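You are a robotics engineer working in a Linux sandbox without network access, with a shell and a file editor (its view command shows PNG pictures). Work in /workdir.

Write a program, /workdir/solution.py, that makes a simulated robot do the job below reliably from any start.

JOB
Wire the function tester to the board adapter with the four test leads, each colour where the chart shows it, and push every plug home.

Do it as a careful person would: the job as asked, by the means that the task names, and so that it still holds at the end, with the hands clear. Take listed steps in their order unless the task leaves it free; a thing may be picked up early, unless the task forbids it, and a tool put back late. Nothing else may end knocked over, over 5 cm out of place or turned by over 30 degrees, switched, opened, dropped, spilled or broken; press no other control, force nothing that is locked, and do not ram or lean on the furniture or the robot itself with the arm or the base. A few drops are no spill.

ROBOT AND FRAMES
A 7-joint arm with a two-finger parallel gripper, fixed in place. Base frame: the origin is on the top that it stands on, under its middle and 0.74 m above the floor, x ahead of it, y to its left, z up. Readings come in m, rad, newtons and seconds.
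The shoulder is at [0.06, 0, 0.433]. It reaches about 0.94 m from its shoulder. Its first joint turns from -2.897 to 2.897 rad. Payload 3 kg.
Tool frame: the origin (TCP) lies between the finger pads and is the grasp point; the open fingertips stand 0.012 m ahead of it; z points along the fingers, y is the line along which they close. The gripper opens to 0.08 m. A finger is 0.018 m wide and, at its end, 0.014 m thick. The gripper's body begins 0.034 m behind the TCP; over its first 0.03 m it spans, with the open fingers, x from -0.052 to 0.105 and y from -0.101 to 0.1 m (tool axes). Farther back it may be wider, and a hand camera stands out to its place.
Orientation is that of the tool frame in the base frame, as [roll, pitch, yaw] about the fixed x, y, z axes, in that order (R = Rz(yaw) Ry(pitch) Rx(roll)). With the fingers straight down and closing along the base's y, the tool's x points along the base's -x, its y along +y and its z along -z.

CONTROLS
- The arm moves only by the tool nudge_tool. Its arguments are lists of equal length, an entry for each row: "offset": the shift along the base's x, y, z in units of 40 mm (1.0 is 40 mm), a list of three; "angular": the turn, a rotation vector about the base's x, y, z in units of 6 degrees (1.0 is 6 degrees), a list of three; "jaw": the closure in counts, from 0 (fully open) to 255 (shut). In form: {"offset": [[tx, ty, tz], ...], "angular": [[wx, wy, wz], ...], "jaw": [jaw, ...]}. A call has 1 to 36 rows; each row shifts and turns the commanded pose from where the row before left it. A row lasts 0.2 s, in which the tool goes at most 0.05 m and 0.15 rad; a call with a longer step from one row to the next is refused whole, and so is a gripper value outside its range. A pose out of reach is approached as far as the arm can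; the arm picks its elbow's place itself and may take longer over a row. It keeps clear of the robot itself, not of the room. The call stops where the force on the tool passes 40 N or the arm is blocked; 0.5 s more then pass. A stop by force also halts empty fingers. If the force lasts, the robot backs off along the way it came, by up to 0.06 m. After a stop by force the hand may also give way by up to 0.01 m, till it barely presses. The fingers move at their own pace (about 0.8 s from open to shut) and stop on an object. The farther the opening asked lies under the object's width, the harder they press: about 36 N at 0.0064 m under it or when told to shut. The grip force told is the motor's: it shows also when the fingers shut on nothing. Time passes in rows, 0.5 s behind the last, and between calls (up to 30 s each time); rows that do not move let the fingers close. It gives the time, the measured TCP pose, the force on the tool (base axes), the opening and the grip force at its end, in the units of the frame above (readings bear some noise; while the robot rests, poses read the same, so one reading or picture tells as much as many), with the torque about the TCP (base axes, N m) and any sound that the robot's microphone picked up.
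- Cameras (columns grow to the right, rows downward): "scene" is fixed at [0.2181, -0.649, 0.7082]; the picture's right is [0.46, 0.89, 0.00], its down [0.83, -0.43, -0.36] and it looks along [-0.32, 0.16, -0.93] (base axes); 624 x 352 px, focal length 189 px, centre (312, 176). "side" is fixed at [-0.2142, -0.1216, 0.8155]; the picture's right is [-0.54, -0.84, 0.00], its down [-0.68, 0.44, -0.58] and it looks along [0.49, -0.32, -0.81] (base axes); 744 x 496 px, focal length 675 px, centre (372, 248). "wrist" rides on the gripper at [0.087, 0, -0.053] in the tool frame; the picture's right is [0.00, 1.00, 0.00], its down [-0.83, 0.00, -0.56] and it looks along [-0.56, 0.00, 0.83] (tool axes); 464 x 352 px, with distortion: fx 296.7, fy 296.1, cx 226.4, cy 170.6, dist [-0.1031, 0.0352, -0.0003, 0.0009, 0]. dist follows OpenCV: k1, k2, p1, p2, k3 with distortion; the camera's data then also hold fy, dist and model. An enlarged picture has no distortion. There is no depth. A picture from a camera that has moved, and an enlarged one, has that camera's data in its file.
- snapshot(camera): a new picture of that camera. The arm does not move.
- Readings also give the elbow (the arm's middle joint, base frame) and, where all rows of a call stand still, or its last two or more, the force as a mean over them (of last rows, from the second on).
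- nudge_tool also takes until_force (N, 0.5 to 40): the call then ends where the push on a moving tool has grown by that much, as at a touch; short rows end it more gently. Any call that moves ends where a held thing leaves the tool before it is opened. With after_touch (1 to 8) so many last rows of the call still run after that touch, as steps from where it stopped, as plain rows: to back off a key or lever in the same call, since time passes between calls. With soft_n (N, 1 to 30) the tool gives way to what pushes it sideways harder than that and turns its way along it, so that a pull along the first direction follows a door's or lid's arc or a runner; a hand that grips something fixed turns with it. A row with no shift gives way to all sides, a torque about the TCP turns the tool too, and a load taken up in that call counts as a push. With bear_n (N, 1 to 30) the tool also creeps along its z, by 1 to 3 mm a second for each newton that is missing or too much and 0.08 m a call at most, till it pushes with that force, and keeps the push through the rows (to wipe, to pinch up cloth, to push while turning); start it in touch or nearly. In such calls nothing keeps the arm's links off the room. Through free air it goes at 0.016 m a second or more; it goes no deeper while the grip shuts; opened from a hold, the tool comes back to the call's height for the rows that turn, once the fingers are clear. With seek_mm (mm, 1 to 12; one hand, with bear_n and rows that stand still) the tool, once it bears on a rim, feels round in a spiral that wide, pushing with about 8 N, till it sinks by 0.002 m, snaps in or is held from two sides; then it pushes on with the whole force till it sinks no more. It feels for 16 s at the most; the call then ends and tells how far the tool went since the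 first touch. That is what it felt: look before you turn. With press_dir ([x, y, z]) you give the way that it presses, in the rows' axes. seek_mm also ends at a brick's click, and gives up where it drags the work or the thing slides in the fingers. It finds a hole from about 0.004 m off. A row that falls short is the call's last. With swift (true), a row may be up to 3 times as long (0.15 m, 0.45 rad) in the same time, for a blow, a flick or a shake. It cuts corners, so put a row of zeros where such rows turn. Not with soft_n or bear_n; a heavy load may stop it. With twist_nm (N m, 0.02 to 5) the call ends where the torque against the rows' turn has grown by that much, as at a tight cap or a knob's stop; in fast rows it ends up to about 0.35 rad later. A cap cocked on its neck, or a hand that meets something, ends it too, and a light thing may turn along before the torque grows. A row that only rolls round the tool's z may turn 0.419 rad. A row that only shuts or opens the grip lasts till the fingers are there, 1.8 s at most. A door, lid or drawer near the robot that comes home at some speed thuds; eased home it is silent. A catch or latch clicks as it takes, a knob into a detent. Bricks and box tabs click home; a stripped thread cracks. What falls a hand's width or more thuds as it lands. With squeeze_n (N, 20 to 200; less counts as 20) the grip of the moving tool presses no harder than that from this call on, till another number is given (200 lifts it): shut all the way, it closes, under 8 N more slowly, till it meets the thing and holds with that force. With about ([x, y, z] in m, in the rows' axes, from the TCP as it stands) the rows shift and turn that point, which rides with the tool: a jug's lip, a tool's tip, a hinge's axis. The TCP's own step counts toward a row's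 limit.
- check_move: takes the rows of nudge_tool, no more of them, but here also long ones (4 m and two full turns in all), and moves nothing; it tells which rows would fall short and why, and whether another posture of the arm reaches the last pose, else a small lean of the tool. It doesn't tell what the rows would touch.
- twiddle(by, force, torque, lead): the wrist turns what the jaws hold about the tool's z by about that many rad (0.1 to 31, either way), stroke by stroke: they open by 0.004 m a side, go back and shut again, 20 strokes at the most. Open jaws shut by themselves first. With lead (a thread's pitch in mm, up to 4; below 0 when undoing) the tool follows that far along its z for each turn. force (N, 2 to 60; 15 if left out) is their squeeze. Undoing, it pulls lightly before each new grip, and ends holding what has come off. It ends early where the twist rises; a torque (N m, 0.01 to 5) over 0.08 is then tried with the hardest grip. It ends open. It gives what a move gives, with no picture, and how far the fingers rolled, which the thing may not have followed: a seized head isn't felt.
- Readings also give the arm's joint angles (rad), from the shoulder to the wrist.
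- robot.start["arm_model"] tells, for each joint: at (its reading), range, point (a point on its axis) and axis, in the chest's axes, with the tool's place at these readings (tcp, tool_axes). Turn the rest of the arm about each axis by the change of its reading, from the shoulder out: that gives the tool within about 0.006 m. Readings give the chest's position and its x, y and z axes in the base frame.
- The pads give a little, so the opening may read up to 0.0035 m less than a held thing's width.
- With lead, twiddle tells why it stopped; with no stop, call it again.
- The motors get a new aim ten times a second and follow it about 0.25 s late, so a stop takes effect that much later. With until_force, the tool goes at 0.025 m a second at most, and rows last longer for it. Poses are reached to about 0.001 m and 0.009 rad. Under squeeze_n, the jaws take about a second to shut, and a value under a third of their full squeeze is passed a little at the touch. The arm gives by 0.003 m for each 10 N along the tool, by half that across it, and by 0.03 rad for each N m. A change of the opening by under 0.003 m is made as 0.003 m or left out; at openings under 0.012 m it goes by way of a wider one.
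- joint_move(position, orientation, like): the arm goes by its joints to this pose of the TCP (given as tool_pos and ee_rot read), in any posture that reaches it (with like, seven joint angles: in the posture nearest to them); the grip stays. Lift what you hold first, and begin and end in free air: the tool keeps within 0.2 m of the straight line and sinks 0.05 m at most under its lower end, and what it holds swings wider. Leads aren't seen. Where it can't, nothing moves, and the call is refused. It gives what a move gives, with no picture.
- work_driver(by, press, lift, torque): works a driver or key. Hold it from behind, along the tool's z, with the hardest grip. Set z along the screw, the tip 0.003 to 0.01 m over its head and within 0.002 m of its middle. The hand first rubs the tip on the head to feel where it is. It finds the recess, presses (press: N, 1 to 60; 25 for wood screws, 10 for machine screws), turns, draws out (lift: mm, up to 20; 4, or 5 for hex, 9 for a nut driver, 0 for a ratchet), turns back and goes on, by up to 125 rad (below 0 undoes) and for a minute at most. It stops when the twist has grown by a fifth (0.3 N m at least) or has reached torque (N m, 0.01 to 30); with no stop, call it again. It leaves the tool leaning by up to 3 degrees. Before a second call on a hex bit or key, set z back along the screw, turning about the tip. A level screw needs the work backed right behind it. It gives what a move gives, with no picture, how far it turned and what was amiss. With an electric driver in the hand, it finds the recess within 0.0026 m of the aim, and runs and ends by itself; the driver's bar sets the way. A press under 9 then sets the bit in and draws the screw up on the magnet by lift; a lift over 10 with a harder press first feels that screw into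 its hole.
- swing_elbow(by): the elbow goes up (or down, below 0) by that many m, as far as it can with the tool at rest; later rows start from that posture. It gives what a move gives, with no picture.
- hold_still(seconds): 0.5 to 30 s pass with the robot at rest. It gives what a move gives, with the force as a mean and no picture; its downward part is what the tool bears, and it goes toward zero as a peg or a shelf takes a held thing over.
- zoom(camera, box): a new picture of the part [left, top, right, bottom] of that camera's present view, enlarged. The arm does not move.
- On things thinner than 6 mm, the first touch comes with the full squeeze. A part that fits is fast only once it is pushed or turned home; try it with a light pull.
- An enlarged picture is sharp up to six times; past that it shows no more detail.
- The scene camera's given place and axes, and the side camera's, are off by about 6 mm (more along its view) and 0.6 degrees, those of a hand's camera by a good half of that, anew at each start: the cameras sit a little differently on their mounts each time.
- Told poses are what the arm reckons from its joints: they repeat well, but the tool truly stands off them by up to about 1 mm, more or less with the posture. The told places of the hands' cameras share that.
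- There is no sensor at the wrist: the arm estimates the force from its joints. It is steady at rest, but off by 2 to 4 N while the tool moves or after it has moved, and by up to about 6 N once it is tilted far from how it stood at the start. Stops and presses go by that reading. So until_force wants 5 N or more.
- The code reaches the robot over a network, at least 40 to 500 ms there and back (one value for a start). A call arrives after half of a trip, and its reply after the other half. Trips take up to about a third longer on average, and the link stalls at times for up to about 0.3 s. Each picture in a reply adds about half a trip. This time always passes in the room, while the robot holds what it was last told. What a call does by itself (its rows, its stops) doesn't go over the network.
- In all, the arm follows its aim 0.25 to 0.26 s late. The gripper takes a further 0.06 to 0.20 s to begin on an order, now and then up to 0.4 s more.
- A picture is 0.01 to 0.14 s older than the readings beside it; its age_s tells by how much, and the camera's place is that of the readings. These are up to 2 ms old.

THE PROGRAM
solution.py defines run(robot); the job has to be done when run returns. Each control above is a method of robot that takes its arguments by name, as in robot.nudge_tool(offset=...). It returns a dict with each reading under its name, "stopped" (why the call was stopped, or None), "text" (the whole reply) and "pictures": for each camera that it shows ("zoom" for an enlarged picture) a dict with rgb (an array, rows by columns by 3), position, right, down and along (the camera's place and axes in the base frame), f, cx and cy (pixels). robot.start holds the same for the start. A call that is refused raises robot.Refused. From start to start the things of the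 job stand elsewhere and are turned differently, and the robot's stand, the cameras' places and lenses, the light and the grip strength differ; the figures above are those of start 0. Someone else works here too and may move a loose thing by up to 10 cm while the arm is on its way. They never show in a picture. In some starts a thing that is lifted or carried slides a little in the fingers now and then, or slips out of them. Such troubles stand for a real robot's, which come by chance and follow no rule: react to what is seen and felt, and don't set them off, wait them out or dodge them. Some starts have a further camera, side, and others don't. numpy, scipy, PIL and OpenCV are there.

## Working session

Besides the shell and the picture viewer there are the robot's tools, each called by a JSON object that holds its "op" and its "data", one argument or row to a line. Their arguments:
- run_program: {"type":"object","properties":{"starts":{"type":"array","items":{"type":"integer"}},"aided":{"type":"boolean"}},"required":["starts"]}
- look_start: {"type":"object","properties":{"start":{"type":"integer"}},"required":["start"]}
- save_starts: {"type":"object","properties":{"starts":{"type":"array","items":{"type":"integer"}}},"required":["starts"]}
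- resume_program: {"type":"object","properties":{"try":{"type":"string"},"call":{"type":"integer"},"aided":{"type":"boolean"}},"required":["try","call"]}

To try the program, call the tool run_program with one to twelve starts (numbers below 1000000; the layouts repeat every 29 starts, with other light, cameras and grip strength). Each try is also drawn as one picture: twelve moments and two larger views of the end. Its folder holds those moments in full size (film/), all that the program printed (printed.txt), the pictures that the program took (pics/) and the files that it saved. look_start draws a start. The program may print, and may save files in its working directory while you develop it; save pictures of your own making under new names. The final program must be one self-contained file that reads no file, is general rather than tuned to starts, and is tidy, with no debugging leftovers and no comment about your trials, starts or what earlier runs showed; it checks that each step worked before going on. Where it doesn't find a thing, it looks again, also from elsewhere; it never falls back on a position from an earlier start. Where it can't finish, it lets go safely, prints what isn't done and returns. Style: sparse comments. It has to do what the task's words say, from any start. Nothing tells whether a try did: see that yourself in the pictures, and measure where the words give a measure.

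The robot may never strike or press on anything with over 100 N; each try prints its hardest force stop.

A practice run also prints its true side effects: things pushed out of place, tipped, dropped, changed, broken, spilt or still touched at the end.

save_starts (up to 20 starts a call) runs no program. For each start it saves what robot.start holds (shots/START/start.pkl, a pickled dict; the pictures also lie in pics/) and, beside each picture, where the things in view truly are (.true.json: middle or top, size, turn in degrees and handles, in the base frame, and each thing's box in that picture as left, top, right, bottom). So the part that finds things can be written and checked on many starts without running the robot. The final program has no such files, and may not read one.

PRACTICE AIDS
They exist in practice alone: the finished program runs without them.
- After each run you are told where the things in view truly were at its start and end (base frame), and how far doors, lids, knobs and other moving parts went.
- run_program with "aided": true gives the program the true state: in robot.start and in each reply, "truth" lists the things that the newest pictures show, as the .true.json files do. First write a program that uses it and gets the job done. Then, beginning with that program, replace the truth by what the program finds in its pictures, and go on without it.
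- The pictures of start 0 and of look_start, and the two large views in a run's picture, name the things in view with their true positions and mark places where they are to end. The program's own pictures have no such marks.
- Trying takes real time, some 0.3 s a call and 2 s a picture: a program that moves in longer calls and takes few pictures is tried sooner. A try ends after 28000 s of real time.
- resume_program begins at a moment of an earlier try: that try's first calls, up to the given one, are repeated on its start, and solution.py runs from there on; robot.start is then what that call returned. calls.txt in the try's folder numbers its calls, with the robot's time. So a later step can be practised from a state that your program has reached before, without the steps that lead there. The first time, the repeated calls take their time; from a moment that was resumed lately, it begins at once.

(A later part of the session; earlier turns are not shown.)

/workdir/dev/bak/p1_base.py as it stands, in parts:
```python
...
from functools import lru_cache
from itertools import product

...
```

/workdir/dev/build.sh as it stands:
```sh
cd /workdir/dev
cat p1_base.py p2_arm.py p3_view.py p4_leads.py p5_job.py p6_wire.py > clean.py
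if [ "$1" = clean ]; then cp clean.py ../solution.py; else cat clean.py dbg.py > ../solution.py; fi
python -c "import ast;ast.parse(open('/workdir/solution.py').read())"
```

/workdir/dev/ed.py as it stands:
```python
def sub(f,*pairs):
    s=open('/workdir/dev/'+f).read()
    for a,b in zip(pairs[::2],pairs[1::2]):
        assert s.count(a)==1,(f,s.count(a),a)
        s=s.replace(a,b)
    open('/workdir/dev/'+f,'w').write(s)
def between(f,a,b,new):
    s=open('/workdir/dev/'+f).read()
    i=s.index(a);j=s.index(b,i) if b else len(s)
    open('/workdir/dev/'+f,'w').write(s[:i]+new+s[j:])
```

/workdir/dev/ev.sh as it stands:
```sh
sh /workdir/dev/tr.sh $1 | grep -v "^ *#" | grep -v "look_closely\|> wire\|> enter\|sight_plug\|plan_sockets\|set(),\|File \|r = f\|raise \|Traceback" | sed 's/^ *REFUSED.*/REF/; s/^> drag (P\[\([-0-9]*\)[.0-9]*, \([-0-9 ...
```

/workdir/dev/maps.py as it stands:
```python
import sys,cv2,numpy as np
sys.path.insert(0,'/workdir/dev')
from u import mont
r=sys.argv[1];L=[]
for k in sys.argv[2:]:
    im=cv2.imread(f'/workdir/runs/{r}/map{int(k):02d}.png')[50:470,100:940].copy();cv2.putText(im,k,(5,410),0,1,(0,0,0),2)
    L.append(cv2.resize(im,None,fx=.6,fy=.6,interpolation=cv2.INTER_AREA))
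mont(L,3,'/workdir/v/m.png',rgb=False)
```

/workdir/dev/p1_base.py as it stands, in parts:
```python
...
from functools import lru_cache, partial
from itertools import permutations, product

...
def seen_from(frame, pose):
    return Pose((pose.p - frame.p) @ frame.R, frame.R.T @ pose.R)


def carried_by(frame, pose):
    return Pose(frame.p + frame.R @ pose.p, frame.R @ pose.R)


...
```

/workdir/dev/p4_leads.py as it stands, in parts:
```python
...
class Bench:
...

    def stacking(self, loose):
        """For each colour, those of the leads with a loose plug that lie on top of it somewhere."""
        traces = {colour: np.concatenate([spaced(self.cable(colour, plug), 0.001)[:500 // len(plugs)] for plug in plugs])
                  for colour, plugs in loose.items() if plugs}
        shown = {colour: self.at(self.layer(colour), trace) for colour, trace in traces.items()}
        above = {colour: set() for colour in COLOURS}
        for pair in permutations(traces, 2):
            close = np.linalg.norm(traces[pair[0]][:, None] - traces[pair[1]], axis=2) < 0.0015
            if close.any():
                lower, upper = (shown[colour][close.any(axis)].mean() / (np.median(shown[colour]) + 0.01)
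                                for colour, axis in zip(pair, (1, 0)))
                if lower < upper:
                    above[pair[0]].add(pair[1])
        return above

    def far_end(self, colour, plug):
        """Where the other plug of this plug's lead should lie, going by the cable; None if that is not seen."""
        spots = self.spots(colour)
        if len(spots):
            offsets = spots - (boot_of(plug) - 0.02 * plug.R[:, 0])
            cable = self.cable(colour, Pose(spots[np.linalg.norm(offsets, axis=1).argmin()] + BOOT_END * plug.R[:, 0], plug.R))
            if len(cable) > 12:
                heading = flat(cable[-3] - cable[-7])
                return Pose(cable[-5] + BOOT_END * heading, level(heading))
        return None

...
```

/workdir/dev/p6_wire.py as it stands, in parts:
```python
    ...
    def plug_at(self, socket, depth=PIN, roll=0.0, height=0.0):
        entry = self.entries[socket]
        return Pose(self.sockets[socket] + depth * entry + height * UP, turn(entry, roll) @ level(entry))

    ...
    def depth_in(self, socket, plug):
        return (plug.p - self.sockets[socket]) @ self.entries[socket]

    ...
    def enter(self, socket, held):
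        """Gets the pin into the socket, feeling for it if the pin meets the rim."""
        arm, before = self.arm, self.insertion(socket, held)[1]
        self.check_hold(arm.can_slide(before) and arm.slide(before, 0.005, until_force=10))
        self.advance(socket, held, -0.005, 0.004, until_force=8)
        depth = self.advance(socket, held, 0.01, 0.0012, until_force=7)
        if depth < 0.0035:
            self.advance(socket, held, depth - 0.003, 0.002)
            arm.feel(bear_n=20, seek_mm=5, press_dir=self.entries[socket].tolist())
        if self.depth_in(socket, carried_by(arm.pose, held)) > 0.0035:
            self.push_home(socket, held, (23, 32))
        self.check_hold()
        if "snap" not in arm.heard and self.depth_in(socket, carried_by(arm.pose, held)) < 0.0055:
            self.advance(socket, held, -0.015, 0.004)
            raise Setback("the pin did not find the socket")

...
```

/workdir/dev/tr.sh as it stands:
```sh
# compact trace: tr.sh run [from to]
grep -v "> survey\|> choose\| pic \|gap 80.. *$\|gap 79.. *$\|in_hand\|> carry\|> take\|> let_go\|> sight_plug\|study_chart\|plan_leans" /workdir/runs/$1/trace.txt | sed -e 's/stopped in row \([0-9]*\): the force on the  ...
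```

{"op": "run_program", "data": {
  "starts": [21,22,27,50,51,54]
}}

```text
start 21: the program ran to its end; ended at 836 s after 547 calls; force stops 0; side effects: none; picture: runs/021_start21/film.png
truly, at the start (base frame, m): red test lead middle [0.105, -0.433, 0.005]; red test plug middle [0.236, -0.36, 0.007], turned -84.0 degrees; red test plug middle [0.252, -0.476, 0.007], turned -85.0 degrees; black test lead middle [0.193, -0.414, 0.004]; black test plug middle [0.182, -0.265, 0.007], turned -16.0 degrees; black test plug middle [0.287, -0.297, 0.007], turned -18.0 degrees; yellow test lead middle [0.283, -0.665, 0.002]; yellow test plug middle [0.326, -0.521, 0.007], turned -38.0 degrees; yellow test plug middle [0.413, -0.588, 0.007], turned -38.0 degrees; blue test lead middle [0.161, -0.45, 0.005]; blue test plug middle [0.206, -0.307, 0.007], turned -41.0 degrees; blue test plug middle [0.294, -0.379, 0.007], turned -39.0 degrees
truly, at the end (base frame, m): red test lead middle [0.278, -0.348, 0.032]; red test plug middle [0.442, -0.4, 0.036], turned 135.0 degrees; red test plug middle [0.223, -0.181, 0.036], turned 137.0 degrees; black test lead middle [0.31, -0.381, 0.018]; black test plug middle [0.251, -0.209, 0.036], turned -45.0 degrees; black test plug middle [0.498, -0.457, 0.036], turned -45.0 degrees; yellow test lead middle [0.295, -0.363, 0.03]; yellow test plug middle [0.413, -0.371, 0.036], turned -49.0 degrees; yellow test plug middle [0.307, -0.266, 0.036], turned -45.0 degrees; blue test lead middle [0.347, -0.414, 0.028]; blue test plug middle [0.526, -0.485, 0.036], turned -45.0 degrees; blue test plug middle [0.336, -0.294, 0.036], turned 124.0 degrees; wiring chart middle [0.534, -0.151, 0.133], turned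 -45.0 degrees
Trying again: the fingers did not close on the plug alone.
Done: all plugs are home.
END open set() time 835.1 calls 547 setbacks 2 drags 100

start 22: the program ran to its end; ended at 774 s after 511 calls; force stops 0; side effects: none; picture: runs/021_start22/film.png
truly, at the start (base frame, m): red test lead middle [0.194, -0.42, 0.005]; red test plug middle [0.291, -0.31, 0.007], turned -66.0 degrees; red test plug middle [0.353, -0.417, 0.007], turned -70.0 degrees; black test lead middle [0.051, -0.288, 0.003]; black test plug middle [0.1, -0.146, 0.007], turned -41.0 degrees; black test plug middle [0.184, -0.217, 0.007], turned -41.0 degrees; yellow test lead middle [0.37, -0.653, 0.003]; yellow test plug middle [0.478, -0.548, 0.007], turned -67.0 degrees; yellow test plug middle [0.52, -0.649, 0.007], turned -67.0 degrees; blue test lead middle [0.197, -0.449, 0.003]; blue test plug middle [0.227, -0.302, 0.007], turned -32.0 degrees; blue test plug middle [0.318, -0.362, 0.007], turned -34.0 degrees
truly, at the end (base frame, m): red test lead middle [0.293, -0.379, 0.019]; red test plug middle [0.442, -0.4, 0.036], turned -45.0 degrees; red test plug middle [0.223, -0.181, 0.036], turned -44.0 degrees; black test lead middle [0.309, -0.411, 0.018]; black test plug middle [0.251, -0.209, 0.036], turned -45.0 degrees; black test plug middle [0.498, -0.456, 0.036], turned -45.0 degrees; yellow test lead middle [0.294, -0.433, 0.018]; yellow test plug middle [0.307, -0.265, 0.036], turned -45.0 degrees; yellow test plug middle [0.413, -0.372, 0.036], turned -45.0 degrees; blue test lead middle [0.33, -0.43, 0.019]; blue test plug middle [0.335, -0.294, 0.036], turned -45.0 degrees; blue test plug middle [0.526, -0.484, 0.036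], turned -46.0 degrees; wiring chart middle [0.547, -0.16, 0.133], turned -45.0 degrees
Done: all plugs are home.
END open set() time 774.0 calls 511 setbacks 1 drags 2

start 27: the program ran to its end; ended at 1534 s after 993 calls; force stops 0; side effects: none; picture: runs/021_start27/film.png
truly, at the start (base frame, m): red test lead middle [0.358, -0.495, 0.004]; red test plug middle [0.214, -0.479, 0.007], turned 57.0 degrees; red test plug middle [0.251, -0.389, 0.009], turned 68.0 degrees; black test lead middle [0.234, -0.708, 0.003]; black test plug middle [0.084, -0.699, 0.007], turned 65.0 degrees; black test plug middle [0.13, -0.599, 0.007], turned 65.0 degrees; yellow test lead middle [0.342, -0.182, 0.003]; yellow test plug middle [0.268, -0.312, 0.007], turned 129.0 degrees; yellow test plug middle [0.199, -0.226, 0.007], turned 129.0 degrees; blue test lead middle [0.264, -0.46, 0.003]; blue test plug middle [0.115, -0.496, 0.007], turned 82.0 degrees; blue test plug middle [0.136, -0.388, 0.007], turned 85.0 degrees
truly, at the end (base frame, m): red test lead middle [0.187, -0.46, 0.017]; red test plug middle [0.07, -0.615, 0.036], turned 90.0 degrees; red test plug middle [0.07, -0.305, 0.036], turned 90.0 degrees; black test lead middle [0.167, -0.398, 0.017]; black test plug middle [0.07, -0.225, 0.036], turned 90.0 degrees; black test plug middle [0.07, -0.575, 0.036], turned 90.0 degrees; yellow test lead middle [0.19, -0.446, 0.017]; yellow test plug middle [0.07, -0.345, 0.036], turned 90.0 degrees; yellow test plug middle [0.07, -0.495, 0.036], turned 90.0 degrees; blue test lead middle [0.187, -0.316, 0.016]; blue test plug middle [0.07, -0.455, 0.036], turned 90.0 degrees; blue test plug middle [0.071, -0.185, 0.036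], turned 90.0 degrees; wiring chart middle [-0.165, -0.411, 0.133], turned 90.0 degrees
Trying again: the plug has slid too far in the fingers.
Trying again: the fingers did not close on the plug alone.
Done: all plugs are home.
END open set() time 1533.7 calls 993 setbacks 3 drags 208

start 50: the program ran to its end; ended at 727 s after 496 calls; force stops 0; side effects: none; picture: runs/021_start50/film.png
truly, at the start (base frame, m): red test lead middle [0.105, -0.433, 0.005]; red test plug middle [0.236, -0.36, 0.007], turned -84.0 degrees; red test plug middle [0.252, -0.476, 0.007], turned -85.0 degrees; black test lead middle [0.193, -0.414, 0.004]; black test plug middle [0.182, -0.265, 0.007], turned -16.0 degrees; black test plug middle [0.287, -0.297, 0.007], turned -18.0 degrees; yellow test lead middle [0.283, -0.665, 0.002]; yellow test plug middle [0.326, -0.521, 0.007], turned -38.0 degrees; yellow test plug middle [0.413, -0.588, 0.007], turned -38.0 degrees; blue test lead middle [0.161, -0.45, 0.005]; blue test plug middle [0.206, -0.307, 0.007], turned -41.0 degrees; blue test plug middle [0.294, -0.379, 0.007], turned -39.0 degrees
truly, at the end (base frame, m): red test lead middle [0.257, -0.379, 0.018]; red test plug middle [0.442, -0.4, 0.036], turned 135.0 degrees; red test plug middle [0.223, -0.181, 0.036], turned 136.0 degrees; black test lead middle [0.302, -0.403, 0.017]; black test plug middle [0.251, -0.209, 0.036], turned -45.0 degrees; black test plug middle [0.498, -0.457, 0.036], turned -45.0 degrees; yellow test lead middle [0.296, -0.415, 0.03]; yellow test plug middle [0.413, -0.372, 0.036], turned -45.0 degrees; yellow test plug middle [0.307, -0.266, 0.036], turned -45.0 degrees; blue test lead middle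 [0.34, -0.455, 0.028]; blue test plug middle [0.526, -0.485, 0.036], turned -45.0 degrees; blue test plug middle [0.336, -0.294, 0.036], turned 121.0 degrees; wiring chart middle [0.534, -0.151, 0.133], turned -45.0 degrees
Done: all plugs are home.
END open set() time 727.2 calls 496 setbacks 1 drags 2

start 51: the program ran to its end; ended at 1116 s after 641 calls; force stops 0; side effects: none; picture: runs/021_start51/film.png
truly, at the start (base frame, m): red test lead middle [0.194, -0.42, 0.005]; red test plug middle [0.291, -0.31, 0.007], turned -66.0 degrees; red test plug middle [0.353, -0.417, 0.007], turned -70.0 degrees; black test lead middle [0.051, -0.288, 0.003]; black test plug middle [0.1, -0.146, 0.007], turned -41.0 degrees; black test plug middle [0.184, -0.217, 0.007], turned -41.0 degrees; yellow test lead middle [0.37, -0.653, 0.003]; yellow test plug middle [0.478, -0.548, 0.007], turned -67.0 degrees; yellow test plug middle [0.52, -0.649, 0.007], turned -67.0 degrees; blue test lead middle [0.197, -0.449, 0.003]; blue test plug middle [0.227, -0.302, 0.007], turned -32.0 degrees; blue test plug middle [0.318, -0.362, 0.007], turned -34.0 degrees
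truly, at the end (base frame, m): red test lead middle [0.27, -0.37, 0.025]; red test plug middle [0.442, -0.4, 0.036], turned -45.0 degrees; red test plug middle [0.223, -0.181, 0.036], turned -45.0 degrees; black test lead middle [0.3, -0.408, 0.017]; black test plug middle [0.251, -0.209, 0.036], turned -45.0 degrees; black test plug middle [0.498, -0.457, 0.036], turned -45.0 degrees; yellow test lead middle [0.281, -0.377, 0.025]; yellow test plug middle [0.307, -0.266, 0.036], turned -45.0 degrees; yellow test plug middle [0.413, -0.372, 0.036], turned -45.0 degrees; blue test lead middle [0.335, -0.439, 0.015]; blue test plug middle [0.336, -0.294, 0.036], turned -44.0 degrees; blue test plug middle [0.526, -0.485, 0.036], turned -45.0 degrees; wiring chart middle [0.547, -0.16, 0.133], turned -45.0 degrees
Done: all plugs are home.
END open set() time 1115.4 calls 641 setbacks 1 drags 103

start 54: the program ran to its end; ended at 915 s after 617 calls; force stops 0; side effects: none; picture: runs/021_start54/film.png
truly, at the start (base frame, m): red test lead middle [0.132, -0.484, 0.003]; red test plug middle [0.22, -0.367, 0.007], turned -59.0 degrees; red test plug middle [0.284, -0.457, 0.007], turned -60.0 degrees; black test lead middle [0.129, -0.369, 0.005]; black test plug middle [0.173, -0.243, 0.007], turned -26.0 degrees; black test plug middle [0.271, -0.292, 0.007], turned -29.0 degrees; yellow test lead middle [0.339, -0.654, 0.003]; yellow test plug middle [0.463, -0.57, 0.007], turned -77.0 degrees; yellow test plug middle [0.487, -0.677, 0.007], turned -77.0 degrees; blue test lead middle [0.181, -0.384, 0.003]; blue test plug middle [0.236, -0.244, 0.007], turned -43.0 degrees; blue test plug middle [0.317, -0.319, 0.007], turned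 -43.0 degrees
truly, at the end (base frame, m): red test lead middle [0.268, -0.382, 0.014]; red test plug middle [0.222, -0.181, 0.036], turned -45.0 degrees; red test plug middle [0.442, -0.4, 0.036], turned -45.0 degrees; black test lead middle [0.296, -0.402, 0.016]; black test plug middle [0.251, -0.209, 0.036], turned -45.0 degrees; black test plug middle [0.498, -0.456, 0.036], turned -45.0 degrees; yellow test lead middle [0.281, -0.405, 0.018]; yellow test plug middle [0.413, -0.372, 0.036], turned -45.0 degrees; yellow test plug middle [0.307, -0.266, 0.036], turned -45.0 degrees; blue test lead middle [0.342, -0.476, 0.017]; blue test plug middle [0.335, -0.294, 0.036], turned -45.0 degrees; blue test plug middle [0.526, -0.485, 0.036], turned -45.0 degrees; wiring chart middle [0.508, -0.123, 0.133], turned -45.0 degrees
Done: all plugs are home.
END open set() time 915.2 calls 617 setbacks 1 drags 6
```

```bash
cd /workdir/dev; for r in ../runs/021_*; do b=$(basename $r); echo "$b: $(sh ev.sh $b 200 | sed 's/depths.*//' | paste -sd'|')"; done; ls ../runs/021_start21/film; python maps.py 021_start27 1 2 3 4 5 6 7 8 9 10 11 12 13 14 15 16 17 18 19 20 21
```

```text
021_start21: | 1 con5 346,-499 0 | 2 con9 227,-284 0 | 3 con8 300,-270 0 | 4 con6 242,-415 0 h20.3 0.024,0,0.04,0 | 5 con1 176,-266 0 | 6 con3 440,-572 0 | 7 con4 345,-285 -0.2 | 8 UNPLUG5 -70,-257 | 9 con0 217,-509 0 h20.3 0.024,0,0.04,0 | 10 con5 5,-331 0 ! the fingers did not close on the plug alone REF | 11 con5 5,-309 0 
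021_start22: | 1 REF+ drag 306,-433 by -0.0,-0.1 0 CLEARING red | 2 con8 202,-194 0 | 3 con6 316,-297 0 | 4 con4 242,-272 0 h20.3 0.024,0,0.04,0 | 5 drag 312,-538 by -0.021,-0.021 0 CLEARING red | 6 con1 152,-347 0 h20.3 0.024,0,0.04,0 | 7 con0 382,-491 0 h20.3 0.024,-0.022,-0.03,0 | 8 con3 503,-535 0 | 9 con5 491,-613 0 | 10 con9 328,-332 0 h20.3 0.024,0,0,3 
021_start27: | 1 drag 321,-266 by 0.0,0.1 0 CLEARING yellow | 2 drag 344,-552 by -0.0,-0.14 0 CLEARING red | 3 con1 100,-584 0 | 4 drag 374,-549 by -0.038,-0.092 0 CLEARING red | 5 con9 119,-377 0 h20.3 0.024,0,-0.03,0 | 6 drag 301,-468 by -0.0,-0.14 0 CLEARING red | 7 con8 50,-686 0 | 8 drag 249,-177 by 0.099,0.099 0 CLEARING yellow | 9 con4 242,-620 0 h22.6 0.024,0,0.04,0 | 10 con5 245,-229 0 | 11 con4 53,-453 0 h20.3 0.024,0,-0.03,0 ! the plug has slid too far in the fingers | 12 con3 231,-92 0 REF+ | 13 drag 210,-518 by -0.0,-0.2 0 | 14 con6 190,-547 0 h20.3 0.024,0,-0.03,0 | 15 UNPLUG1 342,-515 | 16 drag 258,-259 by -0.054,0.129 0 | 17 drag 268,-274 by 0.077,0.185 0 | 18 con0 140,-497 0 h22.6 0.018,0,0.04,2.5 | 19 con4 307,-233 0 | 20 con1 196,-491 0 h20.3 0.024,0,0,3 ! the fingers did not close on the plug alone | 21 UNPLUG4 316,-436 | 22 con1 176,-463 0 h20.3 0.024,0,0.04,0 | 23 con4 314,-435 0 h20.3 0.024,0,0.04,0 
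021_start50: | 1 con5 347,-495 0 | 2 con9 224,-286 -0.2 | 3 con8 300,-266 0 | 4 con6 244,-416 0 h20.3 0.024,0,0.04,0 | 5 con3 440,-569 0 | 6 con4 326,-330 0 | 7 drag 250,-531 by 0.141,-0.141 0 CLEARING red | 8 con1 254,-382 0 h22.6 0.018,0,0.04,2.5 | 9 drag 222,-484 by 0.077,-0.185 0 | 10 con0 376,-518 0 
021_start51: | 1 REF+ drag 308,-433 by -0.0,-0.1 0 CLEARING red | 2 con8 204,-194 0 | 3 con6 317,-298 0 | 4 con4 243,-272 0 | 5 drag 320,-540 by -0.05,0.0 0 CLEARING red | 6 con1 177,-321 0 h20.3 0.024,0,0.04,0 | 7 con3 507,-535 0 | 8 con5 501,-629 0 | 9 con9 330,-336 0 h20.3 0.024,0,0,3 | 10 UNPLUG5 -70,-258 | 11 drag 232,-462 by -0.071,-0.071 0 | 12 con0 342,-551 0 | 13 REF+ con5 2,-305 0 
021_start54: | 1 con6 308,-443 0 | 2 con9 336,-299 0 h20.3 0.024,0,-0.03,0 | 3 drag 107,-323 by -0.069,-0.029 0 CLEARING black | 4 con0 253,-339 0 h20.3 0.024,0,-0.03,0 | 5 con8 283,-262 0 | 6 drag 286,-359 by -0.0,-0.075 0 | 7 con1 95,-219 0 | 8 con5 489,-561 0 | 9 con3 517,-677 0 h20.3 0.024,0,-0.03,0 | 10 drag 280,-501 by 0.077,-0.185 0 | 11 drag 341,-563 by -0.046,-0.019 0 | 12 drag 297,-582 by -0.05,0.0 0 | 13 drag 251,-575 by -0.069,0.029 0 | 14 con4 149,-471 0 h20.3 0.024,0,0.04,0 
00_0s.png
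01_37s.png
02_71s.png
03_98s.png
04_141s.png
05_201s.png
06_280s.png
07_392s.png
08_541s.png
09_634s.png
10_743s.png
11_836s.png
```

View /workdir/v/m.png

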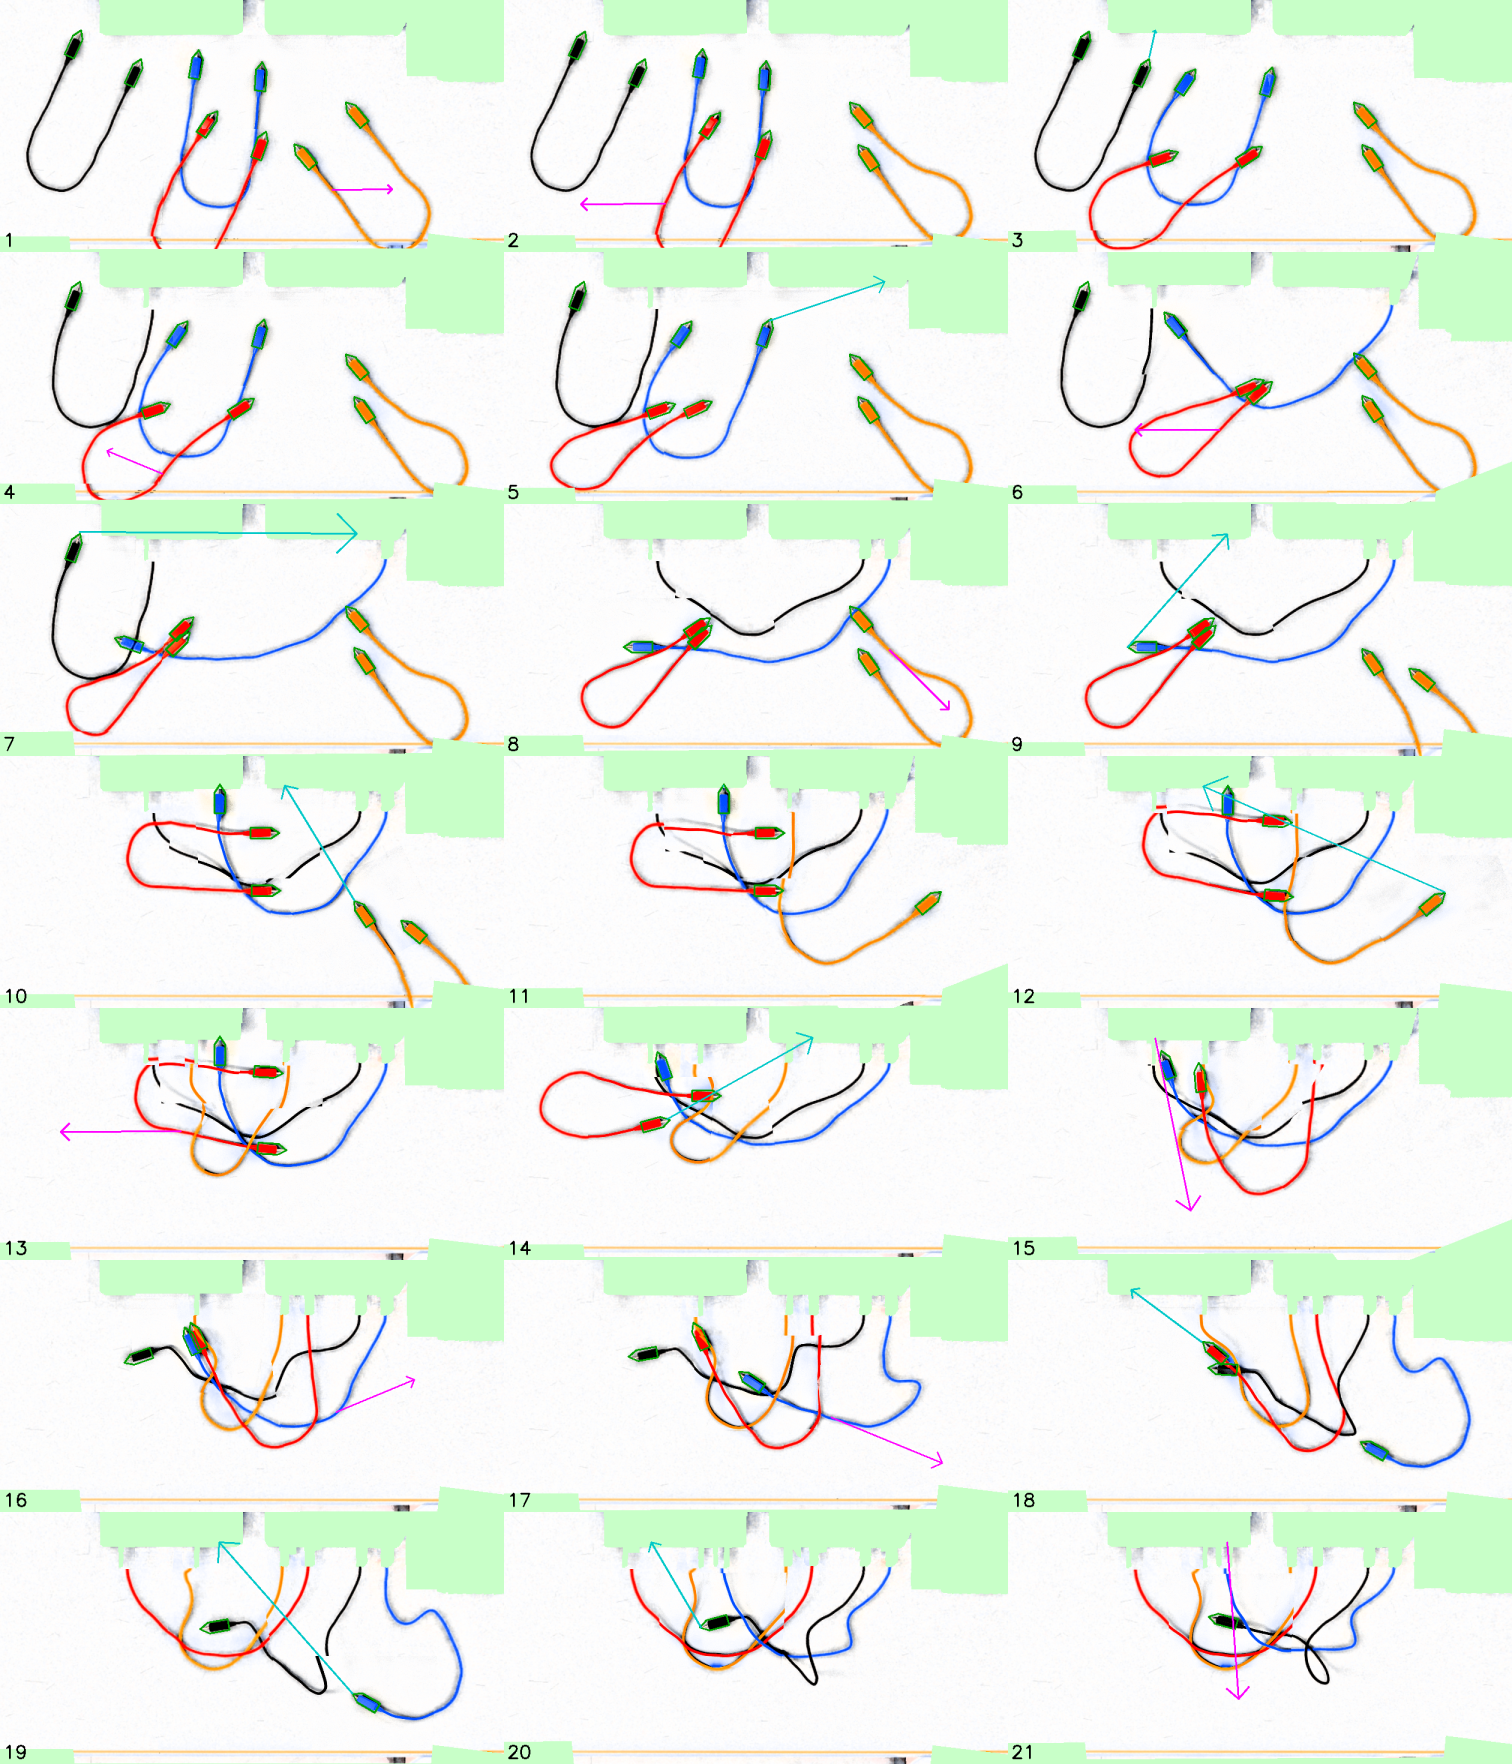

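```bash
cd /workdir/dev; sh tr.sh 021_start27 1 2000 150 | awk '/MAP 9/,/MAP 10/' | cut -c1-150 | grep -v look_closely; echo ....; sh tr.sh 021_start27 1 2000 150 | awk '/MAP 11/,/MAP 12/'| grep -v look_closely; echo ....; sh tr.sh 021_start27 1 2000 150 | awk '/MAP 15/,/MAP 16/'| grep -v look_closely
```

```text
 MAP 9 
> connect (4,(P[242.2, -620.9],0,P[-31.7, 0.0, 22.6],0.024,0,0.04,0),[-1.165, 0.749, -0.127, 2.082, -0.285, 0.031, 0.608])
 #318 t511 [ 188.5 -583.8 159.7] F [-1.3 -0.3 1.2] gap 24.2 
 < sight_plug (P[241.7, -618.2],0.8477)
 #323 t516 [ 242.3 -581.8 43.9] F [-0.3 -0.6 1.1] gap 24.2 
 #324 t518 {'uf': 8} [ 242.2 -582.1 18.6] F [ 0. -1.6 2.9] gap 24.2 
 #325 t519 [ 242.3 -582.2 18.6] F [ 0. -1.7 2.7] gap 12.1 
 #326 t522 {'uf': 12} [ 242.2 -621.7 26.6] F [ 0.3 -0.2 0.7] gap 12.1 
 #327 t525 {'uf': 12} [ 242.4 -621.6 84. ] F [-1.1 -0.9 -0.1] gap 12.1 
 < sight_plug (P[138.4, -453.6, 55.2],0.9721)
 > enter 
 #338 t537 {'uf': 10} [ 109.6 -454.3 42.4] F [-0.7 -0.3 2.1] gap 12.1 
 #339 t538 {'uf': 8} [ 99.8 -454.9 42.2] F [-0.6 -1.3 0.9] gap 12.1 
 #340 t541 {'uf': 7} [ 92.8 -454.9 43.1] F [ 1.7 -1.6 1. ] gap 12.1 STOP10 
 #341 t542 [ 95.3 -454.3 43. ] F [-0.9 -1.3 1.2] gap 12.1 
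 #342 t558 {'seek_mm': 5} [ 89.1 -455.3 34.8] F [ 0.7 -1.2 1.2] gap 12.1 stopped in row 5: it sank and bears again, or is held from two sides; ['the t
 #343 t561 {'uf': 22.2} [ 88.8 -455.2 34.9] F [-0.1 -1.7 0.6] gap 12.1 STOP12 
 #344 t565 {'uf': 32.0} [ 88.8 -455.3 35.5] F [ 1.6 -1.9 0.6] gap 12.1 STOP17 
 #345 t567 [ 88.9 -455.3 35.3] F [-0.6 -1.3 0.3] gap 20.3 
 #346 t568 [ 125. -456.3 100.5] F [-1.6 -0.3 -0.1] gap 20.3 
> review 
 depths {1: 13.9, 4: -2.4} {0, 3, 4, 5, 6}
 MAP 10 
....
 MAP 11 
> connect (4,(P[53.6, -453.5],0,P[-32.5, 0.0, 20.3],0.024,0,-0.03,0),[-0.746, 0.653, -0.572, 2.44, 0.224, 0.237, 1.685])
 #410 t666 [ 34. -452.5 159.4] F [ 0.1 -0.7 1.5] gap 24.6 
 < sight_plug (P[52.5, -454.0],0.9622)
 #417 t673 [ 89.6 -454.3 41.4] F [-1. 0.4 1.8] gap 24.6 
 #418 t675 {'uf': 8} [ 89.2 -454.7 16. ] F [1.2 0.6 1.4] gap 24.6 
 #419 t676 [ 89.3 -454.7 16. ] F [1.3 0.4 1.3] gap 12.5 
 #420 t678 {'uf': 12} [ 119.3 -455.8 23.6] F [-0.4 -0.5 -0.6] gap 12.5 
 #421 t681 {'uf': 12} [ 119.4 -455.2 81.1] F [ 0.5 -0.4 -0.1] gap 12.5 
 < sight_plug (P[136.9, -454.5, 59.6],0.6093)
 ! the plug has slid too far in the fingers [-0.876 0.613 -0.384 2.33 1.223 0.431 0.782]
 #427 t687 [ 164.5 -454.9 86.4] F [-1.2 0.5 0.1] gap 12.5 
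 #431 t693 {'uf': 8} [ 89.6 -454.4 18.2] F [ 0.6 -0.5 2.7] gap 12.5 
 #432 t695 [ 89.6 -454.3 18. ] F [ 0.6 -0.3 2.6] gap 20.3 
 #433 t696 [ 111.9 -453.8 89.8] F [-0.6 1.1 1.3] gap 20.3 
 MAP 12 
....
 MAP 15 
> unplug (1,P[342.3, -515.4])
 #591 t950 [ 77.6 -498.1 159.8] F [-0.4 -1.6 1.2] gap 20.7 
 #595 t954 [ 77.6 -574.4 71. ] F [-0.7 -0.1 0.5] gap 20.7 
 #596 t956 {'uf': 8} [ 77.1 -574.2 45.4] F [-1.1 -1.2 1.4] gap 20.7 
 #597 t957 [ 77.1 -574.4 45.4] F [-1.1 -1.7 1.7] gap 12.1 
 #598 t960 [ 103.8 -574.1 45.2] F [-2.9 -1. 0.8] gap 12.1 ['heard: pop']
 #599 t961 [ 104.3 -573.2 79.3] F [-0.2 -1.7 0.8] gap 12.1 
 #606 t972 {'uf': 8} [ 318.7 -486.7 18.2] F [ 0.3 -2.5 3. ] gap 12.1 
 #607 t973 [ 318.6 -486.5 17.8] F [-0.5 -2.3 2.5] gap 20.3 
 #608 t974 [ 304.7 -468. 89.2] F [-0.4 -1.1 -1.1] gap 20.3 
> review 
 depths {4: 41.4, 3: 13.8} {0, 1, 4}
> review 
 depths {9: 14.1, 8: 14.8, 5: 13.9, 6: 13.9} {0, 1, 4}
 MAP 16 
```

```bash
cd /workdir/dev; cp p4_leads.py bak/p4_with_stacking.py; python - <<'E'
from ed import *
between('p4_leads.py','    def stacking(self','    def far_end(self','')
sub('p1_base.py','from itertools import permutations, product','from itertools import product')
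sub('p6_wire.py','''        if "snap" not in arm.heard and self.depth_in(socket, carried_by(arm.pose, held)) < 0.0055:
''','''        depth, *aside = seen_from(self.plug_at(socket, 0), carried_by(arm.pose, held)).p
        if "snap" not in arm.heard and (depth < 0.0055 or np.hypot(*aside) > 0.006):
''')
E
sh build.sh
```

```text
(no output)
```

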